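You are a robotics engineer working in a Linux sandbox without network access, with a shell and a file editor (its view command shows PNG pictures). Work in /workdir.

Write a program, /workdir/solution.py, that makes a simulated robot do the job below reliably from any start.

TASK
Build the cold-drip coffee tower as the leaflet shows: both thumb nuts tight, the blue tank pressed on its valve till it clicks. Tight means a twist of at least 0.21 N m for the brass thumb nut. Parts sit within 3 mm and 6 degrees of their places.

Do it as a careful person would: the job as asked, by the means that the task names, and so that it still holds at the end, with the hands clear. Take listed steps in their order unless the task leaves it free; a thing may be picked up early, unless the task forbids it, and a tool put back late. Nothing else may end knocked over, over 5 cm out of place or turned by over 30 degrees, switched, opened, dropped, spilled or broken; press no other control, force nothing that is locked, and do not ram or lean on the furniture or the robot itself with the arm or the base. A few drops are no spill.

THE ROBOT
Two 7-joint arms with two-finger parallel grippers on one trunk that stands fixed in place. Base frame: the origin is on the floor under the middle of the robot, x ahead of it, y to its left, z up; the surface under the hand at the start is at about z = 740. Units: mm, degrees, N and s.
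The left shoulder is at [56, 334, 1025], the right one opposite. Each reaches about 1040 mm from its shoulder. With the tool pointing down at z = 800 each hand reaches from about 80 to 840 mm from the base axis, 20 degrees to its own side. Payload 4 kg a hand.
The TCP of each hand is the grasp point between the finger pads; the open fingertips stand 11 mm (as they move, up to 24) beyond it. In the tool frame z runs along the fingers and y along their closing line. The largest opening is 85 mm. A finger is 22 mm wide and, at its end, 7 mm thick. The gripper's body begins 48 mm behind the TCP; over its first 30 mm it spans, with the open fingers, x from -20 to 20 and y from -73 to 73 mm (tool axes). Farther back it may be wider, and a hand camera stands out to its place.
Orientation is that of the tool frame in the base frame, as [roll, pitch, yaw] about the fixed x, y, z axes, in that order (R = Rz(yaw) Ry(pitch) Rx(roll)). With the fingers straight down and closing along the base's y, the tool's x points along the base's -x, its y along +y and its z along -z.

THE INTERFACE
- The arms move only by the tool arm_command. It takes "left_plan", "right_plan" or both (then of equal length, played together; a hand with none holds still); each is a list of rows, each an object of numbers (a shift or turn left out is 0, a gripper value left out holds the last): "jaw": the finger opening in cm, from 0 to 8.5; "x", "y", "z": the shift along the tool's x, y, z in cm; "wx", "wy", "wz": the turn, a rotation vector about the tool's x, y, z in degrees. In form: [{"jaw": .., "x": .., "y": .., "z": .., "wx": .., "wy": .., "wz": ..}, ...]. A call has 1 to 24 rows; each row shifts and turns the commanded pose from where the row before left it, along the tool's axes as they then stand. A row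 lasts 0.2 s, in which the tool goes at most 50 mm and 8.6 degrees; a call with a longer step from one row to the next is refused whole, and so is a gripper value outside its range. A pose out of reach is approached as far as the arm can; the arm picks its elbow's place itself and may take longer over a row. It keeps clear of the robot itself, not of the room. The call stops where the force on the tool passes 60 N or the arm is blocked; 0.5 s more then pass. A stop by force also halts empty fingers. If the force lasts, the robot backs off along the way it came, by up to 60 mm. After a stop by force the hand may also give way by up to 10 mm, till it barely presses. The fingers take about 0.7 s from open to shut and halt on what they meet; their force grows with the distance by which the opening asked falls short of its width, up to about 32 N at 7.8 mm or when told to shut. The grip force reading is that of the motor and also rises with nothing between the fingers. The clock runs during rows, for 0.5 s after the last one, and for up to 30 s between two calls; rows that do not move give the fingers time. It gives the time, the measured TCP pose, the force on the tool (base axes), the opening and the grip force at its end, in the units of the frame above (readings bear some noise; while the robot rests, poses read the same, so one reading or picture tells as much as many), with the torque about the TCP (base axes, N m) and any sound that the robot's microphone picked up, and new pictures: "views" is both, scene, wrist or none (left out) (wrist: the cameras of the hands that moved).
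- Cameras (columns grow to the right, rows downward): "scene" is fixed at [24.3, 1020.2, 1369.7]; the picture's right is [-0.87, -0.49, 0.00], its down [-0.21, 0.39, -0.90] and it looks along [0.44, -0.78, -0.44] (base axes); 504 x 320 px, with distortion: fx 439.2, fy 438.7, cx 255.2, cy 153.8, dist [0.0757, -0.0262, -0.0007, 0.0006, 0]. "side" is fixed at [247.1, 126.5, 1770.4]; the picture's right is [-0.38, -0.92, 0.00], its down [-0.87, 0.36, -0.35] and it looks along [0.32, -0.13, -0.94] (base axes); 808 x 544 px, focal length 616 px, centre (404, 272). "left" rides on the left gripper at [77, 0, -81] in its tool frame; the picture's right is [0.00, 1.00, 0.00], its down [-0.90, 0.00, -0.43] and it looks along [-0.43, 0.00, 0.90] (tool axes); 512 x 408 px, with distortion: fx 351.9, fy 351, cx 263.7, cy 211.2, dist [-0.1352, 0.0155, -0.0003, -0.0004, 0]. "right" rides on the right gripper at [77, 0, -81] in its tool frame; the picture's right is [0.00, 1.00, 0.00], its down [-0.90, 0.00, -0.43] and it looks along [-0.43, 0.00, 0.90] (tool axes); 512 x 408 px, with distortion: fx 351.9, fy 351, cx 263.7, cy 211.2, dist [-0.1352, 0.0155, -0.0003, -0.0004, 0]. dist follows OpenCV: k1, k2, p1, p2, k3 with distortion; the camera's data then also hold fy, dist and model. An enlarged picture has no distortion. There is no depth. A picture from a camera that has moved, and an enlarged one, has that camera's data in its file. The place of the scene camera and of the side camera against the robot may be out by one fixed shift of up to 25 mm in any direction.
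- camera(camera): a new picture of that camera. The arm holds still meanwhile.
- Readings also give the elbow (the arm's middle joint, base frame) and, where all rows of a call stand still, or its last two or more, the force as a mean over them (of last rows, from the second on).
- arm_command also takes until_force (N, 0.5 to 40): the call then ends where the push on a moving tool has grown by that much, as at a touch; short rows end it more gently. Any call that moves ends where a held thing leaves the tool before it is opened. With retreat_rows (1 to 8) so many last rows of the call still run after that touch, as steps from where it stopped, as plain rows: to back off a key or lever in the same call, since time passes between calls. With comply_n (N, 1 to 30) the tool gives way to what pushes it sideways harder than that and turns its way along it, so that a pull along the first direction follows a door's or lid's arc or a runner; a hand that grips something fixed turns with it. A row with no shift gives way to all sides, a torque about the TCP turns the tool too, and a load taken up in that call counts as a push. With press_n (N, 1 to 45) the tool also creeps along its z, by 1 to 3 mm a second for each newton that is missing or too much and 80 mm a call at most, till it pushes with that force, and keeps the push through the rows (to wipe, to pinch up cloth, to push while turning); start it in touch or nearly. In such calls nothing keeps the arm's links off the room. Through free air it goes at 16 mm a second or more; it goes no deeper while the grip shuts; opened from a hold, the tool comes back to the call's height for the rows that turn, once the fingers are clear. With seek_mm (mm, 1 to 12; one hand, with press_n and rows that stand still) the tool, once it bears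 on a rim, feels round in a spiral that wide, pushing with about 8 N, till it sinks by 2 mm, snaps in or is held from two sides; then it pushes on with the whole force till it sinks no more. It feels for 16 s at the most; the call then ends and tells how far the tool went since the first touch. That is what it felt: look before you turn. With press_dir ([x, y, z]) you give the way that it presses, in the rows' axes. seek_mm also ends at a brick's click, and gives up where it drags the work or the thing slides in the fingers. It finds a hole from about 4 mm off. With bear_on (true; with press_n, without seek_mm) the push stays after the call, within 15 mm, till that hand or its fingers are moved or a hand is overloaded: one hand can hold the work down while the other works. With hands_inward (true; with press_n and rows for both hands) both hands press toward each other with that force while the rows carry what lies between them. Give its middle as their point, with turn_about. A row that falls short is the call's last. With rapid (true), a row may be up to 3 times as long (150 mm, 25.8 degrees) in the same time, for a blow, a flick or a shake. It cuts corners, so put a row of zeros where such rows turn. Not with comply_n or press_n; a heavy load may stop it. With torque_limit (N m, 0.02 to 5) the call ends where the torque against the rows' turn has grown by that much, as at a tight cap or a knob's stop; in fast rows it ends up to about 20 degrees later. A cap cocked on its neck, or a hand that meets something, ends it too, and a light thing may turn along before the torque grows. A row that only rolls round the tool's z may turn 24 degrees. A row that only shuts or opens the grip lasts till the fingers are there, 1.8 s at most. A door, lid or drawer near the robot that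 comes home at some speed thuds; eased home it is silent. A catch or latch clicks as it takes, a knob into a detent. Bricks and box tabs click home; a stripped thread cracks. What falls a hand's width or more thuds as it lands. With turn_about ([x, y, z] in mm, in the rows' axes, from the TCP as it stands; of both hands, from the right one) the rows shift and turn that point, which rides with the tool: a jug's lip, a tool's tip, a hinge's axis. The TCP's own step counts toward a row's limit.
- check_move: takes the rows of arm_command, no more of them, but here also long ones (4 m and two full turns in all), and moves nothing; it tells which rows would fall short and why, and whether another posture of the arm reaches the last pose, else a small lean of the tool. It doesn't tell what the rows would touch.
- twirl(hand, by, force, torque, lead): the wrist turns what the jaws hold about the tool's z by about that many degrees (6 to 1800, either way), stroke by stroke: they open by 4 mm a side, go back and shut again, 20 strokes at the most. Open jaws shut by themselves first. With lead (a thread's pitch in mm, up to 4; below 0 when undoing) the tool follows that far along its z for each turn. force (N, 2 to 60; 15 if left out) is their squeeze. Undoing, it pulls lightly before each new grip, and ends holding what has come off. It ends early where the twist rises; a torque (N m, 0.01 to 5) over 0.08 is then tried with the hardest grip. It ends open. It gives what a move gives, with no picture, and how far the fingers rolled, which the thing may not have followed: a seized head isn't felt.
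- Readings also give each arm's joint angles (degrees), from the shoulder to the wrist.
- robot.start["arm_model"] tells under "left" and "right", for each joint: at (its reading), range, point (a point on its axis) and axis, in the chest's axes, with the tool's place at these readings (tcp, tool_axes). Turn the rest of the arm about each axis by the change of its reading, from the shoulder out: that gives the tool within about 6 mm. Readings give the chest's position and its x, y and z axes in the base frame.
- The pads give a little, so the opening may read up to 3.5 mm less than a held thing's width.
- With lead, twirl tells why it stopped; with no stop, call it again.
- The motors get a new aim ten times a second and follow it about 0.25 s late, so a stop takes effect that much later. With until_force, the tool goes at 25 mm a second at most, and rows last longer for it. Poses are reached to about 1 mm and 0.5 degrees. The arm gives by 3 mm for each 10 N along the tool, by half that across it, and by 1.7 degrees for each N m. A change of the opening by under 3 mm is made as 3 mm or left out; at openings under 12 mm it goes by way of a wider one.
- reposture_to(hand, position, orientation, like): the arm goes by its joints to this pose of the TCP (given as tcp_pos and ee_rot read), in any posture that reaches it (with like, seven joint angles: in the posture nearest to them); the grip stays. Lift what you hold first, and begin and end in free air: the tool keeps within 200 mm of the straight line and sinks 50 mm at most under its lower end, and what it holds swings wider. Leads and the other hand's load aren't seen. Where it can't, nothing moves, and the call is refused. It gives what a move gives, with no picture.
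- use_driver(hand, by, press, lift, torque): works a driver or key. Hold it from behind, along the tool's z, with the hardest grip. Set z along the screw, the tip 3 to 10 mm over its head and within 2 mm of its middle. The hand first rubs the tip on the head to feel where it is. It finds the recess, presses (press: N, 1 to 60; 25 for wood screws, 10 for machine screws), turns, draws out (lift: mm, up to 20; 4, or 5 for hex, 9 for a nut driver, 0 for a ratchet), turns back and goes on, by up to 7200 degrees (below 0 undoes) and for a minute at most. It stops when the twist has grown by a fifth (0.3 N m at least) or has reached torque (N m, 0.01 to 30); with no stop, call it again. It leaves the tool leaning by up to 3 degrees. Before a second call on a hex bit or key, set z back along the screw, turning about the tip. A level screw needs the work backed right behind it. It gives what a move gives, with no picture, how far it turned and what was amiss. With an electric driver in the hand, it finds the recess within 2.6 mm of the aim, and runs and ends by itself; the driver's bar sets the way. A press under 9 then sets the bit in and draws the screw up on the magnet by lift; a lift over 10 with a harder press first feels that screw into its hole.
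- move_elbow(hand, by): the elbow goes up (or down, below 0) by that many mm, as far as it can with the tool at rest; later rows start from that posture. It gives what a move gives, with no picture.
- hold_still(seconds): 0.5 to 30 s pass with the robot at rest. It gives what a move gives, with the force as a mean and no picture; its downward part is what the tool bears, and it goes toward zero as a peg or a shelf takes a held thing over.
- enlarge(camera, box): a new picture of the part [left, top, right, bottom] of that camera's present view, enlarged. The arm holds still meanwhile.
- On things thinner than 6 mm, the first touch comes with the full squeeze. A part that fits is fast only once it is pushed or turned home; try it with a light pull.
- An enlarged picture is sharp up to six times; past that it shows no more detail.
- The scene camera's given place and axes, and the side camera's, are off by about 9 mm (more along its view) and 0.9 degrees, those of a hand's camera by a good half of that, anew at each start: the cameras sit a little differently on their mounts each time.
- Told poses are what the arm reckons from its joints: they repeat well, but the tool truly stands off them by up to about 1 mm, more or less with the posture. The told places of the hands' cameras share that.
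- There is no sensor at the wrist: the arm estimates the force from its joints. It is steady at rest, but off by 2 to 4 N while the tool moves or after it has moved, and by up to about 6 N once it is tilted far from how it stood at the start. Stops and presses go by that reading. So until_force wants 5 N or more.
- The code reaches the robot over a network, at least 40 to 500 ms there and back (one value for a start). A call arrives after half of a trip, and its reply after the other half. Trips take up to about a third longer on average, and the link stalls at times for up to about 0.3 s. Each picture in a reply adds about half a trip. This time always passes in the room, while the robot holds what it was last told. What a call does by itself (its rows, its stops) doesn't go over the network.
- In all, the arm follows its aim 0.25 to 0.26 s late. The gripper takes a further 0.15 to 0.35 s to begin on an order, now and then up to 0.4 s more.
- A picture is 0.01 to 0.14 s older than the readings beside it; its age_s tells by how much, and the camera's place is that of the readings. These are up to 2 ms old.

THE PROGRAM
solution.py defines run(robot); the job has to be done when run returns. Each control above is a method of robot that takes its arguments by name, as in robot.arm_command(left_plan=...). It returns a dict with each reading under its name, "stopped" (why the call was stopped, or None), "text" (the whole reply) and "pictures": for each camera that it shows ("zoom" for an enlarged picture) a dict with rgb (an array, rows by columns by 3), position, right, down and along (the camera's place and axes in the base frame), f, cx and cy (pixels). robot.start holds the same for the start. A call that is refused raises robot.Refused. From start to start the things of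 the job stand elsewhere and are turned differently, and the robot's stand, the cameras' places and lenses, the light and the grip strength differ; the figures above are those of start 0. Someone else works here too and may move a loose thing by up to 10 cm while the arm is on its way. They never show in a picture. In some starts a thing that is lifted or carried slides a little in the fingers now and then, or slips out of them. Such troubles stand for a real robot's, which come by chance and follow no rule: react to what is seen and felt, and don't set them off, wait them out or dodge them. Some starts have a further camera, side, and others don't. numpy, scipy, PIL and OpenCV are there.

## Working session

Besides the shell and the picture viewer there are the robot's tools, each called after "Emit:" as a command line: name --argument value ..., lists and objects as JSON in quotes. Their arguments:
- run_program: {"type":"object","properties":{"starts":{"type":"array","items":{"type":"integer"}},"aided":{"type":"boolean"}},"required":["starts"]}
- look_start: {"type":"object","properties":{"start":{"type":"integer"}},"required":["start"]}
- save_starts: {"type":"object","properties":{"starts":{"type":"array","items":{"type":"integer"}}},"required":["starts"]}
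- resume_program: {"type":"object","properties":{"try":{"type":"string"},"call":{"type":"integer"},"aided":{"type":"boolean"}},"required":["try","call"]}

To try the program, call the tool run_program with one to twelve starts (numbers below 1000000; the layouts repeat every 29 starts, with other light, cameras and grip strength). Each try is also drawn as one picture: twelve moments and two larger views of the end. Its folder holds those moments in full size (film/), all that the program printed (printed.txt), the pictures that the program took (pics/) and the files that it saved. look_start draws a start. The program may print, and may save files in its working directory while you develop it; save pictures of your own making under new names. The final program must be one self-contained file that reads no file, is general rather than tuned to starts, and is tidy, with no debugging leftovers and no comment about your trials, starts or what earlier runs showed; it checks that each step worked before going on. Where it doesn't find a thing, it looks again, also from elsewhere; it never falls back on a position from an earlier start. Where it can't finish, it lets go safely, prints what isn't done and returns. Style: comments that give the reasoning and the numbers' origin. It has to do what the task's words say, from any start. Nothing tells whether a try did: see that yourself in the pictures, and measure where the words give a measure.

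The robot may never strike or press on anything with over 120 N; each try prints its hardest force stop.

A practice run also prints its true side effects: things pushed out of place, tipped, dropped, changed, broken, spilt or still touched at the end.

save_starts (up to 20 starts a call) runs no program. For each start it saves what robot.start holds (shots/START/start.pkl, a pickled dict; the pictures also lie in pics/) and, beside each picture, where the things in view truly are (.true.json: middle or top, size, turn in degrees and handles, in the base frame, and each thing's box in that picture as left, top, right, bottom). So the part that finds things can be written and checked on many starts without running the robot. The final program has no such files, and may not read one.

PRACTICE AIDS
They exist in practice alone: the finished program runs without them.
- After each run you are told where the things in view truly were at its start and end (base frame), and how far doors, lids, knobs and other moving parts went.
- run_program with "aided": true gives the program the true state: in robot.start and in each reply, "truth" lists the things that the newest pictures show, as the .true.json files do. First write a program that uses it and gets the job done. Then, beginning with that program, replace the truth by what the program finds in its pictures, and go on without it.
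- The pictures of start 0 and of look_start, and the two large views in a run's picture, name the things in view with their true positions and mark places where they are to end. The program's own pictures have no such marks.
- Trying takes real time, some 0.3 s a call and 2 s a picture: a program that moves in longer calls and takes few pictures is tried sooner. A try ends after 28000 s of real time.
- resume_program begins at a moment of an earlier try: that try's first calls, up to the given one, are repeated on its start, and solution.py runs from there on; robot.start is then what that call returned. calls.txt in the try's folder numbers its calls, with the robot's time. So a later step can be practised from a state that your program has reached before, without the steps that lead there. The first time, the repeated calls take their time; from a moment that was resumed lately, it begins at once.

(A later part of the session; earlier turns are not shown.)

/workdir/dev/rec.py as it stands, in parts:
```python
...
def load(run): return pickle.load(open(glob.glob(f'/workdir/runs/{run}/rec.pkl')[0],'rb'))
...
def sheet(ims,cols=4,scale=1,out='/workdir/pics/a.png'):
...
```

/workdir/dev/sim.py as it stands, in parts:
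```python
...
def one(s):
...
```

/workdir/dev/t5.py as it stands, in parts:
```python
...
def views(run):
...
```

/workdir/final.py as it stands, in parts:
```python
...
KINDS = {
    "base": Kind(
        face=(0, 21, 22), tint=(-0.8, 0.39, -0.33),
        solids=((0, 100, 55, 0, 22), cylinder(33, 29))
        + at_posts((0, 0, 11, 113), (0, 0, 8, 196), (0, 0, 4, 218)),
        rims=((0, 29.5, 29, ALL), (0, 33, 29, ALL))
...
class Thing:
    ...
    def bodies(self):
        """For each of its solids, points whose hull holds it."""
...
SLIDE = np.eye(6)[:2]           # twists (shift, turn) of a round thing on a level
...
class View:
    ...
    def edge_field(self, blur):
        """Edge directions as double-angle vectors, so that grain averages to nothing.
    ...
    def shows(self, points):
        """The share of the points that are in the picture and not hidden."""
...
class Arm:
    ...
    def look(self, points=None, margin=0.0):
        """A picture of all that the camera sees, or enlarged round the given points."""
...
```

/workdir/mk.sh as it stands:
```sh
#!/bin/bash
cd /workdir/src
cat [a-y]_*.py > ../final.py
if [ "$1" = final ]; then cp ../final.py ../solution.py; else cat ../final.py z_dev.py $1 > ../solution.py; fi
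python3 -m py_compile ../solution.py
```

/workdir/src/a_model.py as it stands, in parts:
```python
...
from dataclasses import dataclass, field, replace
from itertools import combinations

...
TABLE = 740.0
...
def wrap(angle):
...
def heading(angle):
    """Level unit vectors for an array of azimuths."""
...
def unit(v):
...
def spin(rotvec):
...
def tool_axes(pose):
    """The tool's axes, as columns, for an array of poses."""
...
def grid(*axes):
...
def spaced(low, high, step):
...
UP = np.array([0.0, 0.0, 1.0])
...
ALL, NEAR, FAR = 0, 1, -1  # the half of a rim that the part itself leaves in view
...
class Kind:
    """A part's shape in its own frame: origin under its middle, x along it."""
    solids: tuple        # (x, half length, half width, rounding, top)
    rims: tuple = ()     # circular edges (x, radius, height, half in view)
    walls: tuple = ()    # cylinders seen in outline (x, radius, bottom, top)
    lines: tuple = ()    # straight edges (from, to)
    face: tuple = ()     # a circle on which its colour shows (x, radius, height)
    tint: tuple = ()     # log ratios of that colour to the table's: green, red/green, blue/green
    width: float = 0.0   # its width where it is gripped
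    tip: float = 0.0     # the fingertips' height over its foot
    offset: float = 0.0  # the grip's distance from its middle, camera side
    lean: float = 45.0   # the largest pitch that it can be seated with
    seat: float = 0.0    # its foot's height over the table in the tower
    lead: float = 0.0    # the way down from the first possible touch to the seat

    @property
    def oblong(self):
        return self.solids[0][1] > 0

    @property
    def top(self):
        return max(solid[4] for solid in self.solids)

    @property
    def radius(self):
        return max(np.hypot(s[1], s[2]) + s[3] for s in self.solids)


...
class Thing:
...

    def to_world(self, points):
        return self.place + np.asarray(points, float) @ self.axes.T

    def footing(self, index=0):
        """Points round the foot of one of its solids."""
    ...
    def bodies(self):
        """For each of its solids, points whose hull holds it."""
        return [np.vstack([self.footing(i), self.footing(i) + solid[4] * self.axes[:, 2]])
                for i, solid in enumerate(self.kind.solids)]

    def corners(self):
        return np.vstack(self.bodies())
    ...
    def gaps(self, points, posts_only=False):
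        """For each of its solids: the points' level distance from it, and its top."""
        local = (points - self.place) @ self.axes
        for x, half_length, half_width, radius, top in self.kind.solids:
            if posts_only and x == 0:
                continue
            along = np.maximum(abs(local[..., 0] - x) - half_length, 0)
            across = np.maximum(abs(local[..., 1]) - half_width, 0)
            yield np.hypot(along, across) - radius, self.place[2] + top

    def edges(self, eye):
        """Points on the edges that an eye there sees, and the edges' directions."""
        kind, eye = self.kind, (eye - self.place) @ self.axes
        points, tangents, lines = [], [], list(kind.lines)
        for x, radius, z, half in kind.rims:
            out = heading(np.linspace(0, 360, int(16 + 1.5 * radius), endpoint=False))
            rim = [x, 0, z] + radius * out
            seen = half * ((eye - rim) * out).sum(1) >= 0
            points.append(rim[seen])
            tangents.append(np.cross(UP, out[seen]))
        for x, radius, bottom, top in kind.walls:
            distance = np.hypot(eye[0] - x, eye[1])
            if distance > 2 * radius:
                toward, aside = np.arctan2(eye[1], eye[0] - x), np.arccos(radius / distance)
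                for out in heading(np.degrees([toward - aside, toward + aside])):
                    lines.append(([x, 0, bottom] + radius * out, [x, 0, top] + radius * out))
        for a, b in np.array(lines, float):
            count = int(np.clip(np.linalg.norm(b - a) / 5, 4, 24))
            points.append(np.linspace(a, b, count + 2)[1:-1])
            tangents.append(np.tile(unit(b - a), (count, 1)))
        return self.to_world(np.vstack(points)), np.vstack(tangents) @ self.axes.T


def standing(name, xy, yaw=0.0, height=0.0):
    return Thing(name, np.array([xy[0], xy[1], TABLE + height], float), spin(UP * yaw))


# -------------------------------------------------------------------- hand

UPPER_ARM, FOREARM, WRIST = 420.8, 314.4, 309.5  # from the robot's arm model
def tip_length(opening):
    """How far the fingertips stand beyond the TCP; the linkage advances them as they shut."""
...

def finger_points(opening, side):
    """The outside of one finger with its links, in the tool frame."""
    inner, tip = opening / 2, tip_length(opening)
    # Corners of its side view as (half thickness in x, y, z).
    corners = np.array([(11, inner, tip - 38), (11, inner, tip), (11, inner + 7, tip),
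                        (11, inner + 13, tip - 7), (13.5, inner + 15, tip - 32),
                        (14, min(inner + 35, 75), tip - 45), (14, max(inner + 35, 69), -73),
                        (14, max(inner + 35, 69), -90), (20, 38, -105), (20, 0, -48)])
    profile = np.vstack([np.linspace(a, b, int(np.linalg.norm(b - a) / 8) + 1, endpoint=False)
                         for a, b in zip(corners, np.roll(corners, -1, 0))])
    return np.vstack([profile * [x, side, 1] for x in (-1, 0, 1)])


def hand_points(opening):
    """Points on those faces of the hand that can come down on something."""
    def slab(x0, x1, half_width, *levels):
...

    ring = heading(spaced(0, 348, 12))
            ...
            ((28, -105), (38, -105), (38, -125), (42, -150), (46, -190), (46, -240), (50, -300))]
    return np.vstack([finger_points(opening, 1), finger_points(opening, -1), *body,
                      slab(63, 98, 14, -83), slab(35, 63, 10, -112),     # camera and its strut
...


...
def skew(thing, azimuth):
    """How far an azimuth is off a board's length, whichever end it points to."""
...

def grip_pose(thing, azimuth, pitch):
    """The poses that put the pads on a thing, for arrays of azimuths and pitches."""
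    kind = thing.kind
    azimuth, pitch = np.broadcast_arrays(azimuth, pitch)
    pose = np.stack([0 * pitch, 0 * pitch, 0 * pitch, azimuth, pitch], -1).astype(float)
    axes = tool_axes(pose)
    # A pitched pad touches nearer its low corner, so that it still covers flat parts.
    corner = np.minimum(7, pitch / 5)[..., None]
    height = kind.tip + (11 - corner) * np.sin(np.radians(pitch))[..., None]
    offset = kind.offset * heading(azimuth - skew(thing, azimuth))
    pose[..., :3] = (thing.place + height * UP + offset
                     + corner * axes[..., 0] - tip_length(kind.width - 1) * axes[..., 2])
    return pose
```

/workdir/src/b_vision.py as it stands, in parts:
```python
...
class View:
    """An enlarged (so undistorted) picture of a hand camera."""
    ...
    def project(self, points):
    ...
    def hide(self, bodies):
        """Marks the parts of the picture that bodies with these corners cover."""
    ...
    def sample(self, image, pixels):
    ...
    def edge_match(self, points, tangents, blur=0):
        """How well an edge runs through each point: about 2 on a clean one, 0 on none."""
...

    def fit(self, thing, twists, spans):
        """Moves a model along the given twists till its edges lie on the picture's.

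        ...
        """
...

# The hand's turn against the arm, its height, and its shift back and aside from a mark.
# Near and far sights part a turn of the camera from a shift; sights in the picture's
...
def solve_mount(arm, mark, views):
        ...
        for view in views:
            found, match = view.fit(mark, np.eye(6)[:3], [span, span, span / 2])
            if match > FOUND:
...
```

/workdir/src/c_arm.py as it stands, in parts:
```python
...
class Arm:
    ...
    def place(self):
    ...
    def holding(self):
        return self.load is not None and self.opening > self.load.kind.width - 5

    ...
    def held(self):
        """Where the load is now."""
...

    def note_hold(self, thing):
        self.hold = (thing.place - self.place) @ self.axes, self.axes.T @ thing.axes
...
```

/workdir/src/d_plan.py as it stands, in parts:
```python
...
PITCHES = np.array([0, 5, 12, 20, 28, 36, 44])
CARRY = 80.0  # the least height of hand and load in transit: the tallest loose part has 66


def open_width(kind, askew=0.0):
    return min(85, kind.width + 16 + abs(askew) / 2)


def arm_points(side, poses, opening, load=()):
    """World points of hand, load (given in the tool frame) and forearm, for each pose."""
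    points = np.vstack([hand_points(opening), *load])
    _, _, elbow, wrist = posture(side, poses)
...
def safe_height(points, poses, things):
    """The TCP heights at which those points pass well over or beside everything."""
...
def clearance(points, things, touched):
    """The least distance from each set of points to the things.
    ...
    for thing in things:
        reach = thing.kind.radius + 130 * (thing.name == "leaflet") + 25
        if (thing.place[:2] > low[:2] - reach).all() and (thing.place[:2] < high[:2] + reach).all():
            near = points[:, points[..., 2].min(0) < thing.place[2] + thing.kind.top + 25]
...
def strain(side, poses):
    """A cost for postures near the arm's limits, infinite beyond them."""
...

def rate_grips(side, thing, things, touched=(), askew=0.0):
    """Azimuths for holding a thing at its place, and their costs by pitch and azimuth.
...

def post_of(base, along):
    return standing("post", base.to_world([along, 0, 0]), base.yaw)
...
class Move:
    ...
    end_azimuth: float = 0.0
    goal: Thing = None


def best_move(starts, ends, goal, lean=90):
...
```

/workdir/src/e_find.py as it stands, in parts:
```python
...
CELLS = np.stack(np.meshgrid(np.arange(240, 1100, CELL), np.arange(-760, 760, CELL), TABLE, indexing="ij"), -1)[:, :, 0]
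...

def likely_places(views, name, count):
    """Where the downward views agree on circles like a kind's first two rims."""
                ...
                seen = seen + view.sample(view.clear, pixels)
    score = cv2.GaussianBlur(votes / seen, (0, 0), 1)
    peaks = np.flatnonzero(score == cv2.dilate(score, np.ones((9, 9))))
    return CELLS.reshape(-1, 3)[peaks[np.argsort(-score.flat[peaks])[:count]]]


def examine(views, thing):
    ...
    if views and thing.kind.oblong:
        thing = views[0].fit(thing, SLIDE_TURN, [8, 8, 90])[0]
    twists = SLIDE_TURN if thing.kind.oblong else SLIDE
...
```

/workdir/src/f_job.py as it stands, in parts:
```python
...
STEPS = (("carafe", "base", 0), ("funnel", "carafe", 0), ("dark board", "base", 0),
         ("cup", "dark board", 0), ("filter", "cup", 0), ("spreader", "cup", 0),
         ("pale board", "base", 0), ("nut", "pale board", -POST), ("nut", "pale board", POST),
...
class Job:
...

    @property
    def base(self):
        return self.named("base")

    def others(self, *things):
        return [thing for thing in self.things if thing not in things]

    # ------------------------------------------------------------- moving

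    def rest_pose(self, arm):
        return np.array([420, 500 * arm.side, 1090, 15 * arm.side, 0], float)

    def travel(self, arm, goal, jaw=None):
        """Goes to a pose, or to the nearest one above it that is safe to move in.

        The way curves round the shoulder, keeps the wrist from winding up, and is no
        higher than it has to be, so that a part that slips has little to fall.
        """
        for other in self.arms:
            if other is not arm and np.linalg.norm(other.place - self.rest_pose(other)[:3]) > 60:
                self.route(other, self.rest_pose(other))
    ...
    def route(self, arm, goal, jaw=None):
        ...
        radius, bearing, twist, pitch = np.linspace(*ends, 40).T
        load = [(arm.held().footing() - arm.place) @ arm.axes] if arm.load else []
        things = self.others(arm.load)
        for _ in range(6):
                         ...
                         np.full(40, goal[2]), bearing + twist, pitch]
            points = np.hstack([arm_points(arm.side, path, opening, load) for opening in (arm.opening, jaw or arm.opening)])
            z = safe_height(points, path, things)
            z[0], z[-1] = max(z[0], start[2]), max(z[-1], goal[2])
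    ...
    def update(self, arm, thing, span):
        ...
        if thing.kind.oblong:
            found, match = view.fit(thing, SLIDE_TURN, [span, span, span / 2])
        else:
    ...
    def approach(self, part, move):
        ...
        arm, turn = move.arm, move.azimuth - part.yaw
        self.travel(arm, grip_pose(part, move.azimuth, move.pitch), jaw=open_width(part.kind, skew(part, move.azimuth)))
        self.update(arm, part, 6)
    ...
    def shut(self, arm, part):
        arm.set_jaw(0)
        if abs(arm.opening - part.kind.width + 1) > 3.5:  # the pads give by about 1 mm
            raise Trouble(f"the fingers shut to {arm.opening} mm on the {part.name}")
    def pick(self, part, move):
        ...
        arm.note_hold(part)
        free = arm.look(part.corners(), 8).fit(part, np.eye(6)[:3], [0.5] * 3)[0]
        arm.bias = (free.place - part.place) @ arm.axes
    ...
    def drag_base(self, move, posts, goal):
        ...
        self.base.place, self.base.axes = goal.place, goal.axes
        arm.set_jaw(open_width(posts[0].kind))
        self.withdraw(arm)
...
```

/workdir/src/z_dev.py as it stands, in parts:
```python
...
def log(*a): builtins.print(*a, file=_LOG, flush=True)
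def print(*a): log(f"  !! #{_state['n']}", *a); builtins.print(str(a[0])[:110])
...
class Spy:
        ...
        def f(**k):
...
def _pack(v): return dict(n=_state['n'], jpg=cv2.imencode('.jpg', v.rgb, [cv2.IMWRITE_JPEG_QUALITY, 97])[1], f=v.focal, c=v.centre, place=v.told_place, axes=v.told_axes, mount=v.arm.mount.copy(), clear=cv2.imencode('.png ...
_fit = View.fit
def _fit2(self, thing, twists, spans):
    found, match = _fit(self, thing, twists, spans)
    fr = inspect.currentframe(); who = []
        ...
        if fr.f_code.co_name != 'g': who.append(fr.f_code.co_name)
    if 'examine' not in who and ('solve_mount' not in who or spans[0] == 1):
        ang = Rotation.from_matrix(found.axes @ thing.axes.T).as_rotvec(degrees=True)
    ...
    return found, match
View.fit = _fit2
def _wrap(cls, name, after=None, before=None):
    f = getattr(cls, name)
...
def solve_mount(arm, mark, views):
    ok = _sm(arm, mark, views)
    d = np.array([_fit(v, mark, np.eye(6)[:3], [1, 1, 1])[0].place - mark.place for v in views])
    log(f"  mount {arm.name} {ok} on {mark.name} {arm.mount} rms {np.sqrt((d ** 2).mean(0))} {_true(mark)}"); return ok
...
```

View /workdir/pics/a.png

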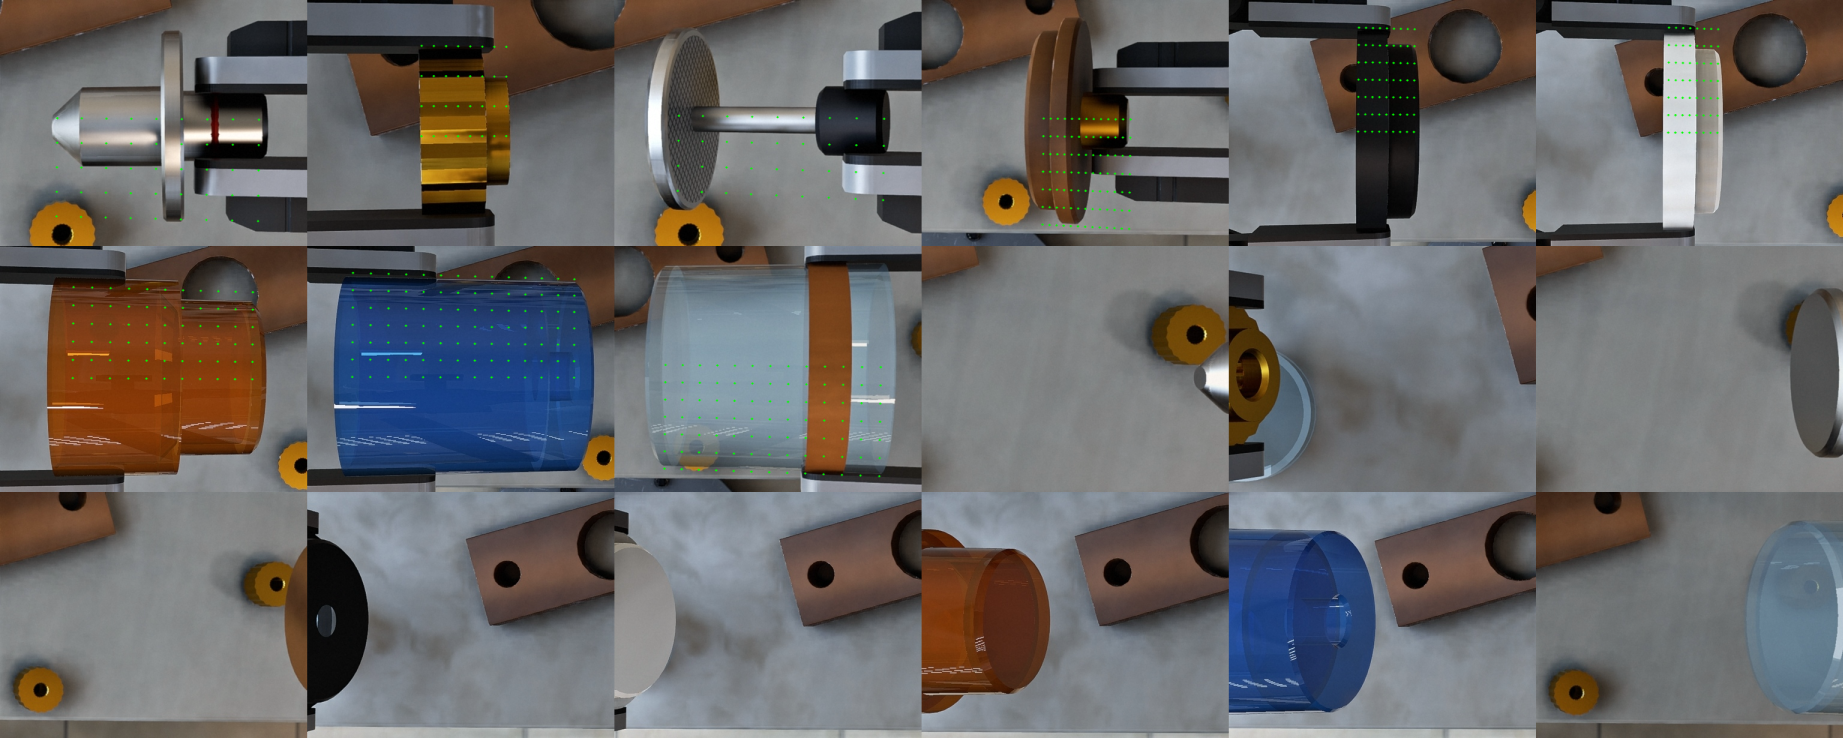

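```bash
cd /workdir && python3 - <<'EOF'
p='src/a_model.py'; s=open(p).read()
def rep(a,b,n=1):
    global s
    assert s.count(a)>=1,a
    s=s.replace(a,b) if n==0 else s.replace(a,b,n)
a=s.index("def finger_points("); b=s.index("def hand_points(")
s=s[:a]+'''@lru_cache
def finger_points(opening, side):
    """One finger with its links and its half of the palm, in the tool frame."""
    inner, tip = opening / 2, tip_length(opening)
    knuckle = max(inner + 35, 69)
    # Cuts across it, from the palm to the tip: z, half thickness in x, least and greatest y.
    cuts = np.array([(-105, 20, 0, 38), (-90, 20, 0, knuckle), (-73, 20, 0, knuckle), (-48, 20, 0, inner + 35),
                     (tip - 45, 16, inner, inner + 35), (tip - 32, 13.5, inner, inner + 15),
                     (tip - 7, 11, inner, inner + 13), (tip, 11, inner, inner + 7)])
    layers = np.vstack([np.linspace(a, b, int((b[0] - a[0]) / 9) + 2)[1:] for a, b in zip(cuts, cuts[1:])])
    return np.vstack([grid([-half, 0, half], side * spaced(low, min(high, 75), 9), [z]) for z, half, low, high in layers])


'''+s[b:]
rep("finger_points(opening, 1), finger_points(opening, -1)","finger_points(opening, 1), finger_points(opening, -1)")
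rep("from itertools import combinations","from functools import lru_cache\nfrom itertools import combinations")
rep('''    face: tuple = () ''','''    sections: tuple = () # a round part's cylinders (radius, bottom, top), for when it has fallen
    mouths: tuple = ()   # the openings in its ends (radius, height)
    rests: tuple = ()    # tilts in which it can lie, or from which it drops onto its foot
    face: tuple = () ''')
rep('''    @property
    def radius(self):
        return max(np.hypot(s[1], s[2]) + s[3] for s in self.solids)
''','''    @property
    def radius(self):
        return max(np.hypot(s[1], s[2]) + s[3] for s in self.solids)

    @property
    def hub(self):
        """The height of the middle of its widest stretch."""
        return np.mean([ends for radius, *ends in self.sections if radius > self.radius - 1])
''')
add={'carafe':"sections=((28.5, 0, 40), (28.7, 40, 50), (28.5, 50, 60)), mouths=((25.5, 60),), rests=(90, 180),",
'funnel':"sections=((25, 0, 8), (28.5, 8, 16)), mouths=((5, 0), (25, 16)), rests=(78, 180),",
'cup':"sections=((22, 0, 22), (27, 22, 54)), mouths=((24, 54),), rests=(90, 180),",
'filter':"sections=((18, 0, 2.5), (2.5, 2.5, 30), (6.4, 30, 42)), rests=(30, 106, 180),",
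'spreader':"sections=((23.5, 0, 7), (28.1, 7, 15)), mouths=((25, 15),), rests=(78, 180),",
'nut':"sections=((8.5, 0, 4), (13.7, 4, 14)), mouths=((4.4, 0), (4.4, 14)), rests=(90, 180),",
'valve':"sections=((3.5, 0, 5), (8, 5, 22), (19, 22, 26), (7, 26, 42)), rests=(56, 128, 180),",
'tank':"sections=((28.5, 0, 66),), mouths=((7.5, 0), (25.5, 66)), rests=(90, 180),",
'lid':"sections=((25, 0, 7), (28.5, 7, 12), (8, 12, 24)), rests=(60, 150, 180),"}
for k,v in add.items():
    rep(f'    "{k}": Kind(\n',f'    "{k}": Kind(\n        {v}\n')
rep('''    def to_world(self, points):
        return self.place + np.asarray(points, float) @ self.axes.T
''','''    @property
    def tilt(self):
        return np.degrees(np.arccos(np.clip(self.axes[2, 2], -1, 1)))

    @property
    def fallen(self):
        return bool(self.kind.sections) and self.axes[2, 2] < 0.93

    @property
    def middle(self):
        return self.to_world(UP * self.kind.top / 2)

    @property
    def width(self):
        """Its width between the fingers; a fallen part is taken where it is widest."""
        return 2 * self.kind.radius if self.fallen else self.kind.width

    def to_world(self, points):
        return self.place + np.asarray(points, float) @ self.axes.T
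''')
rep('''        """For each of its solids, points whose hull holds it."""
''','''        """For each of its solids, points whose hull holds it."""
        if self.fallen:
            return [self.to_world(np.vstack([radius * heading(spaced(0, 340, 20)) + UP * z for z in ends]))
                    for radius, *ends in self.kind.sections]
''')
rep('''        local = (points - self.place) @ self.axes
        for x, half_length''','''        if self.fallen:
            spread = np.linalg.norm((self.corners() - self.middle)[:, :2], axis=1).max()
            yield np.linalg.norm((points - self.middle)[..., :2], axis=-1) - spread, self.corners()[:, 2].max()
            return
        local = (points - self.place) @ self.axes
        for x, half_length''')
a=s.index("    def edges(self, eye):"); b=s.index("def standing(")
s=s[:a]+'''    def edges(self, eye, any_way_up=False):
        """Points on the edges that an eye there sees, and the edges' directions."""
        kind, eye = self.kind, (eye - self.place) @ self.axes
        rims, walls, screens = kind.rims, kind.walls, ()
        if kind.sections and (any_way_up or self.fallen):
            circles = [(radius, z) for radius, *ends in kind.sections for z in ends] + list(kind.mouths)
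            rims, walls = [(0, *circle, ALL) for circle in circles], [(0, *section) for section in kind.sections]
            screens = kind.sections
        points, tangents, lines = [], [], list(kind.lines)
        for x, radius, z, half in rims:
            out = heading(np.linspace(0, 360, int(16 + 1.5 * radius), endpoint=False))
            rim = [x, 0, z] + radius * out
            seen = half * ((eye - rim) * out).sum(1) >= 0
            points.append(rim[seen])
            tangents.append(np.cross(UP, out[seen]))
        for x, radius, bottom, top in walls:
            distance = np.hypot(eye[0] - x, eye[1])
            if distance > 2 * radius:
                toward, aside = np.arctan2(eye[1], eye[0] - x), np.arccos(radius / distance)
                for out in heading(np.degrees([toward - aside, toward + aside])):
                    lines.append(([x, 0, bottom] + radius * out, [x, 0, top] + radius * out))
        for a, b in np.array(lines, float):
            count = int(np.clip(np.linalg.norm(b - a) / 5, 4, 24))
            points.append(np.linspace(a, b, count + 2)[1:-1])
            tangents.append(np.tile(unit(b - a), (count, 1)))
        points, tangents = np.vstack(points), np.vstack(tangents)
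        seen = np.ones(len(points), bool)
        if screens:
            x, y, z = (points[:, None] + unit(eye - points)[:, None] * np.geomspace(1, 60, 30)[:, None]).T
            for radius, bottom, top in screens:
                seen &= ~((np.hypot(x, y) < radius - 0.3) & (z > bottom) & (z < top)).any(0)
        return self.to_world(points[seen]), tangents[seen] @ self.axes.T


'''+s[b:]
rep('''# -------------------------------------------------------------------- hand
''','''def lying(name, xy, azimuth, tilt, floor=TABLE):
    """A round part with its middle over xy, tilted so that its foot points along the azimuth."""
    thing = Thing(name, np.zeros(3), spin(UP * azimuth) @ spin([0, -tilt, 0]))
    thing.place = np.append(xy[:2] - thing.middle[:2], floor - thing.corners()[:, 2].min())
    return thing


# -------------------------------------------------------------------- hand
''')
rep('''def grip_pose(thing, azimuth, pitch):
    """The poses that put the pads on a thing, for arrays of azimuths and pitches."""
    kind = thing.kind
    azimuth, pitch = np.broadcast_arrays(azimuth, pitch)
    pose = np.stack([0 * pitch, 0 * pitch, 0 * pitch, azimuth, pitch], -1).astype(float)
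    axes = tool_axes(pose)
''','''def grip_pose(thing, azimuth, pitch):
    """The poses that put the pads on a thing, for arrays of azimuths and pitches."""
    kind = thing.kind
    azimuth, pitch = np.broadcast_arrays(azimuth, pitch)
    pose = np.stack([0 * pitch, 0 * pitch, 0 * pitch, azimuth, pitch], -1).astype(float)
    axes = tool_axes(pose)
    if thing.fallen:
        # The hub goes 11 mm in from each edge of the pads, unless they would touch the table.
        hub = thing.to_world(UP * kind.hub)
        spare = hub[2] - 11 * abs(axes[..., 2, :]).sum(-1, keepdims=True) - thing.corners()[:, 2].min() - 2
        pose[..., :3] = hub - np.minimum(spare, 0) * UP - (tip_length(thing.width - 1) - 11) * axes[..., 2]
        return pose
''')
open(p,'w').write(s)

p='src/d_plan.py'; s=open(p).read()
rep('''def open_width(kind, askew=0.0):
    return min(85, kind.width + 16 + abs(askew) / 2)
''','''def open_width(thing, askew=0.0):
    return min(85, thing.width + 16 + abs(askew) / 2)
''')
rep('''def arm_points(side, poses, opening, load=()):
    """World points of hand, load (given in the tool frame) and forearm, for each pose."""
    points = np.vstack([hand_points(opening), *load])''','''def arm_points(side, poses, openings, load=()):
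    """World points of hand, load (given in the tool frame) and forearm, for each pose."""
    points = np.vstack([hand_points({round(opening) for opening in openings}), *load])''')
rep('''        reach = thing.kind.radius + 130 * (thing.name == "leaflet") + 25
''','''        reach = np.linalg.norm(thing.corners()[:, :2] - thing.place[:2], axis=1).max() + 25
''')
a=s.index("def rate_grips("); b=s.index("def post_of(")
s=s[:a]+'''def rate_poses(side, poses, openings, things, touched=(), load=None):
    """Costs for coming down into poses and going up again, infinite where there is no room.

    The load is given by its points for each pose.
    """
    cost = strain(side, poses) + abs(poses[:, 4]) / 12
    keep = np.isfinite(cost)
    if keep.any():
        poses = poses[keep]
        points = arm_points(side, poses, openings)
        room = clearance(points, things, touched)
        if load is not None:
            points = np.hstack([points, load[keep]])
        poses[:, 2] = np.maximum(poses[:, 2], safe_height(points, poses, things))
        cost[keep] += np.where(room > 3, 30 / np.maximum(room - 2, 1), np.inf) + strain(side, poses)
    return cost


def rate_grips(side, thing, things, touched=(), askew=0.0):
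    """Azimuths for holding a standing thing at its place, and their costs by pitch and azimuth.

    A board is held with the hand along it. If the hand comes askew, the fingers swing
    the board square as they shut, and it needs room for that.
    """
    turns = np.arange(0, 360, 7.5)
    if thing.name.endswith("board"):
        turns = np.unique(grid([0, 180], [-askew, askew]).sum(1))
    azimuths = wrap(thing.yaw + turns)
    poses = grip_pose(thing, azimuths[None], PITCHES[:, None]).reshape(-1, 5)
    swung = thing.place + (thing.footing() - thing.place) @ spin(-skew(thing, poses[:, 3:4]) * UP)
    cost = rate_poses(side, poses, (thing.width, open_width(thing, askew)), things, touched,
                      None if thing.name == "post" else swung)
    if askew:
        cost[clearance(swung, things, touched) < 3] = np.inf
    return azimuths, cost.reshape(len(PITCHES), -1)


'''+s[b:]
rep('''    goal: Thing = None
''','''    goal: Thing = None
    end_pitch: float = 0.0    # only for a fallen part; a standing one keeps its pitch
''')
rep('''CARRY = 80.0''','''SWING = np.linspace(-44, 60, 14)  # pitches for a fallen part; beyond them the hand meets the table
CARRY = 80.0''')
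open(p,'w').write(s)

p='src/a_model.py'; s=open(p).read()
rep("def hand_points(opening):","def hand_points(openings):")
rep("return np.vstack([finger_points(opening, 1), finger_points(opening, -1), *body,","fingers = [finger_points(opening, side) for opening in openings for side in (1, -1)]\n    return np.vstack([*fingers, *body,")
open(p,'w').write(s)

p='src/f_job.py'; s=open(p).read()
rep('''            points = np.hstack([arm_points(arm.side, path, opening, load) for opening in (arm.opening, jaw or arm.opening)])
''','''            points = arm_points(arm.side, path, (arm.opening, jaw or arm.opening), load)
''')
rep("load = [(arm.held().footing() - arm.place) @ arm.axes] if arm.load else []\n        things","load = arm.load_points()\n        things")
rep('''        load = [(arm.held().footing() - arm.place) @ arm.axes] if arm.load else []
        height = safe_height(arm_points(arm.side, pose, arm.opening, load), pose''','''        height = safe_height(arm_points(arm.side, pose, [arm.opening], arm.load_points()), pose''')
rep("open_width(part.kind, skew","open_width(part, skew")
rep("open_width(posts[0].kind)","open_width(posts[0])")
rep("abs(arm.opening - part.kind.width + 1)","abs(arm.opening - part.width + 1)")
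open(p,'w').write(s)
p='src/c_arm.py'; s=open(p).read()
rep('''    def note_hold(self, thing):''','''    def load_points(self):
        """The load's corners in the tool frame, as a list that is empty without one."""
        return [(self.held().corners() - self.place) @ self.axes] if self.load else []

    def note_hold(self, thing):''')
rep("self.opening > self.load.kind.width - 5","self.opening > self.load.width - 5")
open(p,'w').write(s)
EOF
./mk.sh && cd dev && python3 -c "
from rec import *
print(len(S.hand_points([57])))" && OMP_NUM_THREADS=1 timeout 550 python3 sim.py
```

```text
950
0  [8s]
1 carafe:Rp28c12R dark board:Lp12c12R filter:Lp0c7R [17s]
2  [7s]
3 FAIL the base is too far off to build on, and cannot be drawn nearer [15s]
4  [6s]
5 FAIL the base is too far off to build on, and cannot be drawn nearer [17s]
6 FAIL the base is too far off to build on, and cannot be drawn nearer [19s]
7  [7s]
8  [7s]
9 FAIL the base is too far off to build on, and cannot be drawn nearer [23s]
10 filter:Lp0c7R [12s]
11  [7s]
12 filter:Lp12c9R [13s]
13  [7s]
14 FAIL the base is too far off to build on, and cannot be drawn nearer [23s]
15  [7s]
16  [9s]
17 FAIL the base is too far off to build on, and cannot be drawn nearer [18s]
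18 FAIL the base is too far off to build on, and cannot be drawn nearer [14s]
19  [6s]
```

```bash
cd /workdir && python3 - <<'EOF'
def rep(a,b,n=1):
    global s
    assert s.count(a)>=1,a
    s=s.replace(a,b) if n==0 else s.replace(a,b,n)
p='src/d_plan.py'; s=open(p).read()
rep('''    cost = rate_poses(side, poses, (thing.width, open_width(thing, askew)), things, touched,
                      None if thing.name == "post" else swung)
''','''    if thing.name == "post":  # which the shut fingers do touch, and which is not carried
        cost = rate_poses(side, poses, [open_width(thing)], things)
    else:
        cost = rate_poses(side, poses, [thing.width, open_width(thing, askew)], things, touched, swung)
''')
open(p,'w').write(s)
p='src/b_vision.py'; s=open(p).read()
a=s.index("    def fit(self, thing"); b=s.index("# The hand's turn against the arm")
s=s[:a]+'''
def fit(views, thing, twists, spans, any_way_up=False):
    """Moves a model along the given twists till its edges lie on those in the views.

    Returns the moved thing and its mean edge match, which is low if it is mostly hidden.
    """
    edges = [thing.edges(view.eye, any_way_up) for view in views]
    pivot = edges[0][0].mean(0)
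    pixels = [np.linalg.norm(pivot - view.eye) / view.focal for view in views]  # their size there
    # Turns count by how far they move the thing's rim.
    per_unit = np.hypot(np.linalg.norm(twists[:, :3], axis=1),
                        np.radians(thing.kind.radius) * np.linalg.norm(twists[:, 3:], axis=1))
    spans = np.array(spans) * per_unit

    def matches(tries, step):
        motion = (tries / per_unit) @ twists
        turns, places = spin(motion[:, 3:]).transpose(0, 2, 1), (pivot + motion[:, :3])[:, None]
        return np.mean([view.edge_match((points - pivot) @ turns + places, tangents @ turns,
                                        max(0.6, round(0.5 * step / pixel, 1))).mean(1)
                        for view, pixel, (points, tangents) in zip(views, pixels, edges)], 0)

    # A coarse search, whose best few peaks and the first guess are each refined.
    step = max(1.0, 1.5 * min(pixels), (np.prod(2 * spans) / 1500) ** (1 / len(spans)))
    ticks = [np.arange(-n, n + 1) * step for n in np.ceil(spans / step)]
    tries = grid(*ticks)
    score = matches(tries, step)
    peaks = np.flatnonzero(score == maximum_filter(score.reshape([len(t) for t in ticks]), 3).ravel())
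    best = np.vstack([0 * spans, tries[peaks[np.argsort(-score[peaks])[:3]]]])
    while step > 0.3 * min(pixels):
        step /= 2
        tries = best[:, None] + grid(*[[-step, 0, step]] * len(spans))
        score = matches(np.vstack(tries), step).reshape(len(best), -1)
        best = tries[np.arange(len(best)), score.argmax(1)]
    motion = best[(score.max(1) - 0.1 * np.linalg.norm(best / spans.max(), axis=1)).argmax()] / per_unit @ twists
    turn = spin(motion[3:])
    found = Thing(thing.name, pivot + motion[:3] + turn @ (thing.place - pivot), turn @ thing.axes)
    total = seen = count = 0
    for view in views:
        points, tangents = found.edges(view.eye, any_way_up)
        total += view.edge_match(points, tangents, 0.6).sum()
        seen += view.sample(view.clear, view.project(points)).sum()
        count += len(points)
    return found, total / max(seen, 0.35 * count)


'''+s[b:]
rep("view.fit(mark,","fit([view], mark,")
open(p,'w').write(s)
p='src/e_find.py'; s=open(p).read()
rep("views[0].fit(thing,","fit(views[:1], thing,")
rep("view.fit(thing,","fit([view], thing,")
open(p,'w').write(s)
p='src/f_job.py'; s=open(p).read()
rep("view.fit(","fit([view], ",0)
rep("arm.look(part.corners(), 8).fit(part,","fit([arm.look(part.corners(), 8)], part,")
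open(p,'w').write(s)
p='src/z_dev.py'; s=open(p).read()
rep('''_fit = View.fit
def _fit2(self, thing, twists, spans):
    found, match = _fit(self, thing, twists, spans)''','''_fit = fit
def fit(views, thing, twists, spans, *a, **k):
    found, match = _fit(views, thing, twists, spans, *a, **k); self = views[0]
    if len(views) > 1 or a or k: return found, match''')
rep("View.fit = _fit2\n","")
rep("_fit(v, mark,","_fit([v], mark,")
rep("if 'examine' not in who and","if 'examine' not in who and 'best_rest' not in who and")
open(p,'w').write(s)
EOF
./mk.sh; cd dev; cat > t13.py <<'EOF'
from rec import *
from copy import copy
def odd(views, known):
    maps=[]
    for v in views:
        v=copy(v).hide([b for t in known for b in t.bodies()])
        img=cv2.GaussianBlur(np.log(v.rgb.astype(np.float32)+12),(0,0),1)
        g=np.sqrt((cv2.Scharr(img,-1,1,0)**2+cv2.Scharr(img,-1,0,1)**2).sum(2))/32
        clear=cv2.erode(v.clear,np.ones((11,11)))
        g=np.minimum(np.maximum(g/np.median(g)-3,0),6)*clear
        px=v.project(S.CELLS+18*S.UP)
        maps.append(np.where(v.sample(clear,px)>.99,v.sample(cv2.GaussianBlur(g,(0,0),9),px),np.nan))
    m=np.array(maps); n=np.isfinite(m).sum(0)
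    return np.nansum(np.sqrt(m),0)/(n+0.5)
ims=[]
for run,name in (('016_start17','valve'),('017_start46','valve'),('017_start9','valve'),('016_start6','tank')):
    R=load(run); T=R['survey'][-1]['truth']; c=np.array(T[name][0]['centre'])
    known=[]
    for n,ts in T.items():
        if n in S.KINDS and n not in(name,'leaflet'):
            for t in ts: known.append(S.standing(n,t['centre'],t['yaw'],t['centre'][2]-740-S.KINDS[n].top/2))
    known+=[S.Thing(*t) for t in R['maps'][-1][1] if t[0] in('tube','leaflet')]
    m=odd([view(r) for r in R['survey'][-18:]],known).astype(np.float32)
    pk=np.flatnonzero((m==cv2.dilate(m,np.ones((15,15))))&(m>0.2)); pk=pk[np.argsort(-m.flat[pk])[:6]]
    print(run,c,[(S.CELLS.reshape(-1,3)[i][:2].astype(int).tolist(),round(float(m.flat[i]),1)) for i in pk])
    ims.append(cv2.cvtColor(np.clip(m*110,0,255).astype(np.uint8)[::-1,::-1],cv2.COLOR_GRAY2BGR))
sheet(ims,4,1)
EOF
python3 t13.py
```

```text
016_start17 [ 544. -361.  758.] [([548, -364], 1.7), ([276, 152], 1.4), ([800, -740], 1.3), ([316, 136], 1.3), ([648, -740], 1.2), ([288, 424], 1.2)]
017_start46 [ 570. -159.  755.] [([572, -164], 1.8), ([784, -736], 1.4), ([268, 152], 1.4), ([240, 116], 1.4), ([656, -736], 1.4), ([708, -736], 1.4)]
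017_start9 [ 414. -296.  755.] [([420, -296], 1.7), ([268, 148], 1.5), ([312, 136], 1.4), ([320, -76], 1.3), ([276, -152], 1.3), ([288, -48], 1.3)]
016_start6 [ 532. -176.  769.] [([508, -156], 1.5), ([552, -180], 1.4), ([268, 152], 1.4), ([276, -208], 1.3), ([280, 420], 1.2), ([268, -144], 1.2)]
```

View /workdir/pics/a.png

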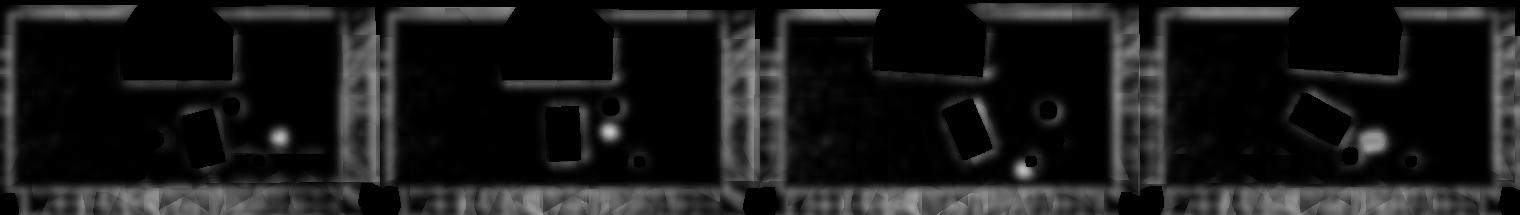

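```bash
cd /workdir && cat >> src/e_find.py <<'EOF'


def odd_spots(views, known, count):
    """The strongest patches of edges that no known thing explains.

    Only edges in all directions count, which leaves out the table's own borders.
    """
    votes, seen = 0, 0.5
    for view in views:
        view = copy(view).hide([body for thing in known for body in thing.bodies()])
        clear = cv2.erode(view.clear, np.ones((9, 9)))  # shadows and small errors of place
        edges = view.edge_field(0.6) * clear[..., None]
        strength = np.linalg.norm(edges, axis=2, keepdims=True)
        edges = cv2.GaussianBlur(np.dstack([edges, strength]) * (strength > 0.7), (0, 0), 11)
        pixels = view.project(CELLS + 18 * UP)
        weight = view.sample(clear, pixels)
        votes = votes + weight * view.sample(np.sqrt(abs(edges[..., 2] - np.hypot(edges[..., 0], edges[..., 1]))), pixels)
        seen = seen + weight
    return peaks_of(cv2.GaussianBlur(votes / seen, (0, 0), 2), 21, count)


def best_rest(views, name, place):
    """Tries each way in which a round part can stand or lie near a place; returns the best and its match."""
    guesses = [lying(name, place, azimuth, tilt) for tilt in (0, *KINDS[name].rests)
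               for azimuth in (range(0, 360, 20) if tilt % 180 else [0])]
    fits = sorted((fit(views, guess, SLIDE, [24, 24], True) for guess in guesses), key=lambda f: -f[1])
    refined = []
    for thing, _ in fits[:5]:
        twists = np.block([[np.eye(3), np.zeros((3, 3))], [np.zeros((2, 3)), thing.axes.T[:2]]])
        for _ in range(2):  # its outline changes as it turns
            thing, match = fit(views, thing, twists, [1.5, 1.5, 1.5, 5, 5], True)
        refined.append((thing, match))
    return max(refined, key=lambda f: f[1])
EOF
python3 - <<'EOF'
p='/workdir/src/e_find.py'; s=open(p).read()
a='''    score = cv2.GaussianBlur(votes / seen, (0, 0), 1)
    peaks = np.flatnonzero(score == cv2.dilate(score, np.ones((9, 9))))
    return CELLS.reshape(-1, 3)[peaks[np.argsort(-score.flat[peaks])[:count]]]
'''
assert a in s
s=s.replace(a,'''    return peaks_of(cv2.GaussianBlur(votes / seen, (0, 0), 1), 9, count)
''')
s=s.replace('''def likely_places(''','''def peaks_of(score, spacing, count):
    """The cells with the highest scores that are the highest for some cells round."""
    peaks = np.flatnonzero(score == cv2.dilate(score, np.ones((spacing, spacing))))
    return CELLS.reshape(-1, 3)[peaks[np.argsort(-score.flat[peaks])[:count]]]


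def likely_places(''')
open(p,'w').write(s)
p='/workdir/dev/t13.py'; s=open(p).read()
a=s.index("    m=odd("); s=s[:a]+'''    vs=[view(r) for r in R['survey'][-18:]]; pk=S.peaks_of
    def sp(m,a,b): ims.append(cv2.cvtColor(np.clip(m*400,0,255).astype(np.uint8)[::-1,::-1],cv2.COLOR_GRAY2BGR)); r=pk(m,a,b); print([round(float(m[int((x-240)/4),int((y+760)/4)]),2) for x,y,_ in r]); return r
    S.peaks_of=sp; o=S.odd_spots(vs,known,5); S.peaks_of=pk; print(run,c,o[:,:2].astype(int).tolist())
    import time; t0=time.time()
    vs=[v for v in vs if v.shows(o[0]+np.array([[0,0,0],[25,0,0],[-25,0,0],[0,25,0],[0,-25,0]]))>0.99]; vs.sort(key=lambda v:np.linalg.norm(v.eye-c))
    t,m=S.best_rest(vs[:3],name,o[0]); print('   ',t.middle-c,t.tilt,T[name][0]['tilt'],m,time.time()-t0)
sheet(ims,4,1)
'''
open(p,'w').write(s)
EOF
./mk.sh; cd dev; OMP_NUM_THREADS=1 python3 t13.py
```

```text
[0.52, 0.41, 0.39, 0.39, 0.37]
016_start17 [ 544. -361.  758.] [[548, -368], [296, 440], [308, 260], [276, 4], [336, -608]]
    [ 2.48 -2.85 -5.16] 44.49376861819061 128 1.0002829876438717 1.974879503250122
[0.52, 0.41, 0.39, 0.38, 0.37]
017_start46 [ 570. -159.  755.] [[572, -156], [292, 440], [276, -4], [648, -760], [328, 336]]
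    [0.26 0.96 0.02] 55.26728319610223 56 0.8890032500778031 2.0362980365753174
[0.48, 0.45, 0.42, 0.42, 0.41]
017_start9 [ 414. -296.  755.] [[420, -292], [280, 552], [300, 428], [320, 628], [328, 332]]
    [-0.3   0.52  0.89] 58.509831766854575 56 0.7389453042915909 2.076334238052368
[0.43, 0.42, 0.42, 0.41, 0.41]
016_start6 [ 532. -176.  769.] [[536, -200], [328, 332], [516, 640], [292, 420], [276, 0]]
    [ 0.03  1.69 -1.9 ] 90.51675478576581 90 1.5616306553813486 1.6765477657318115
```

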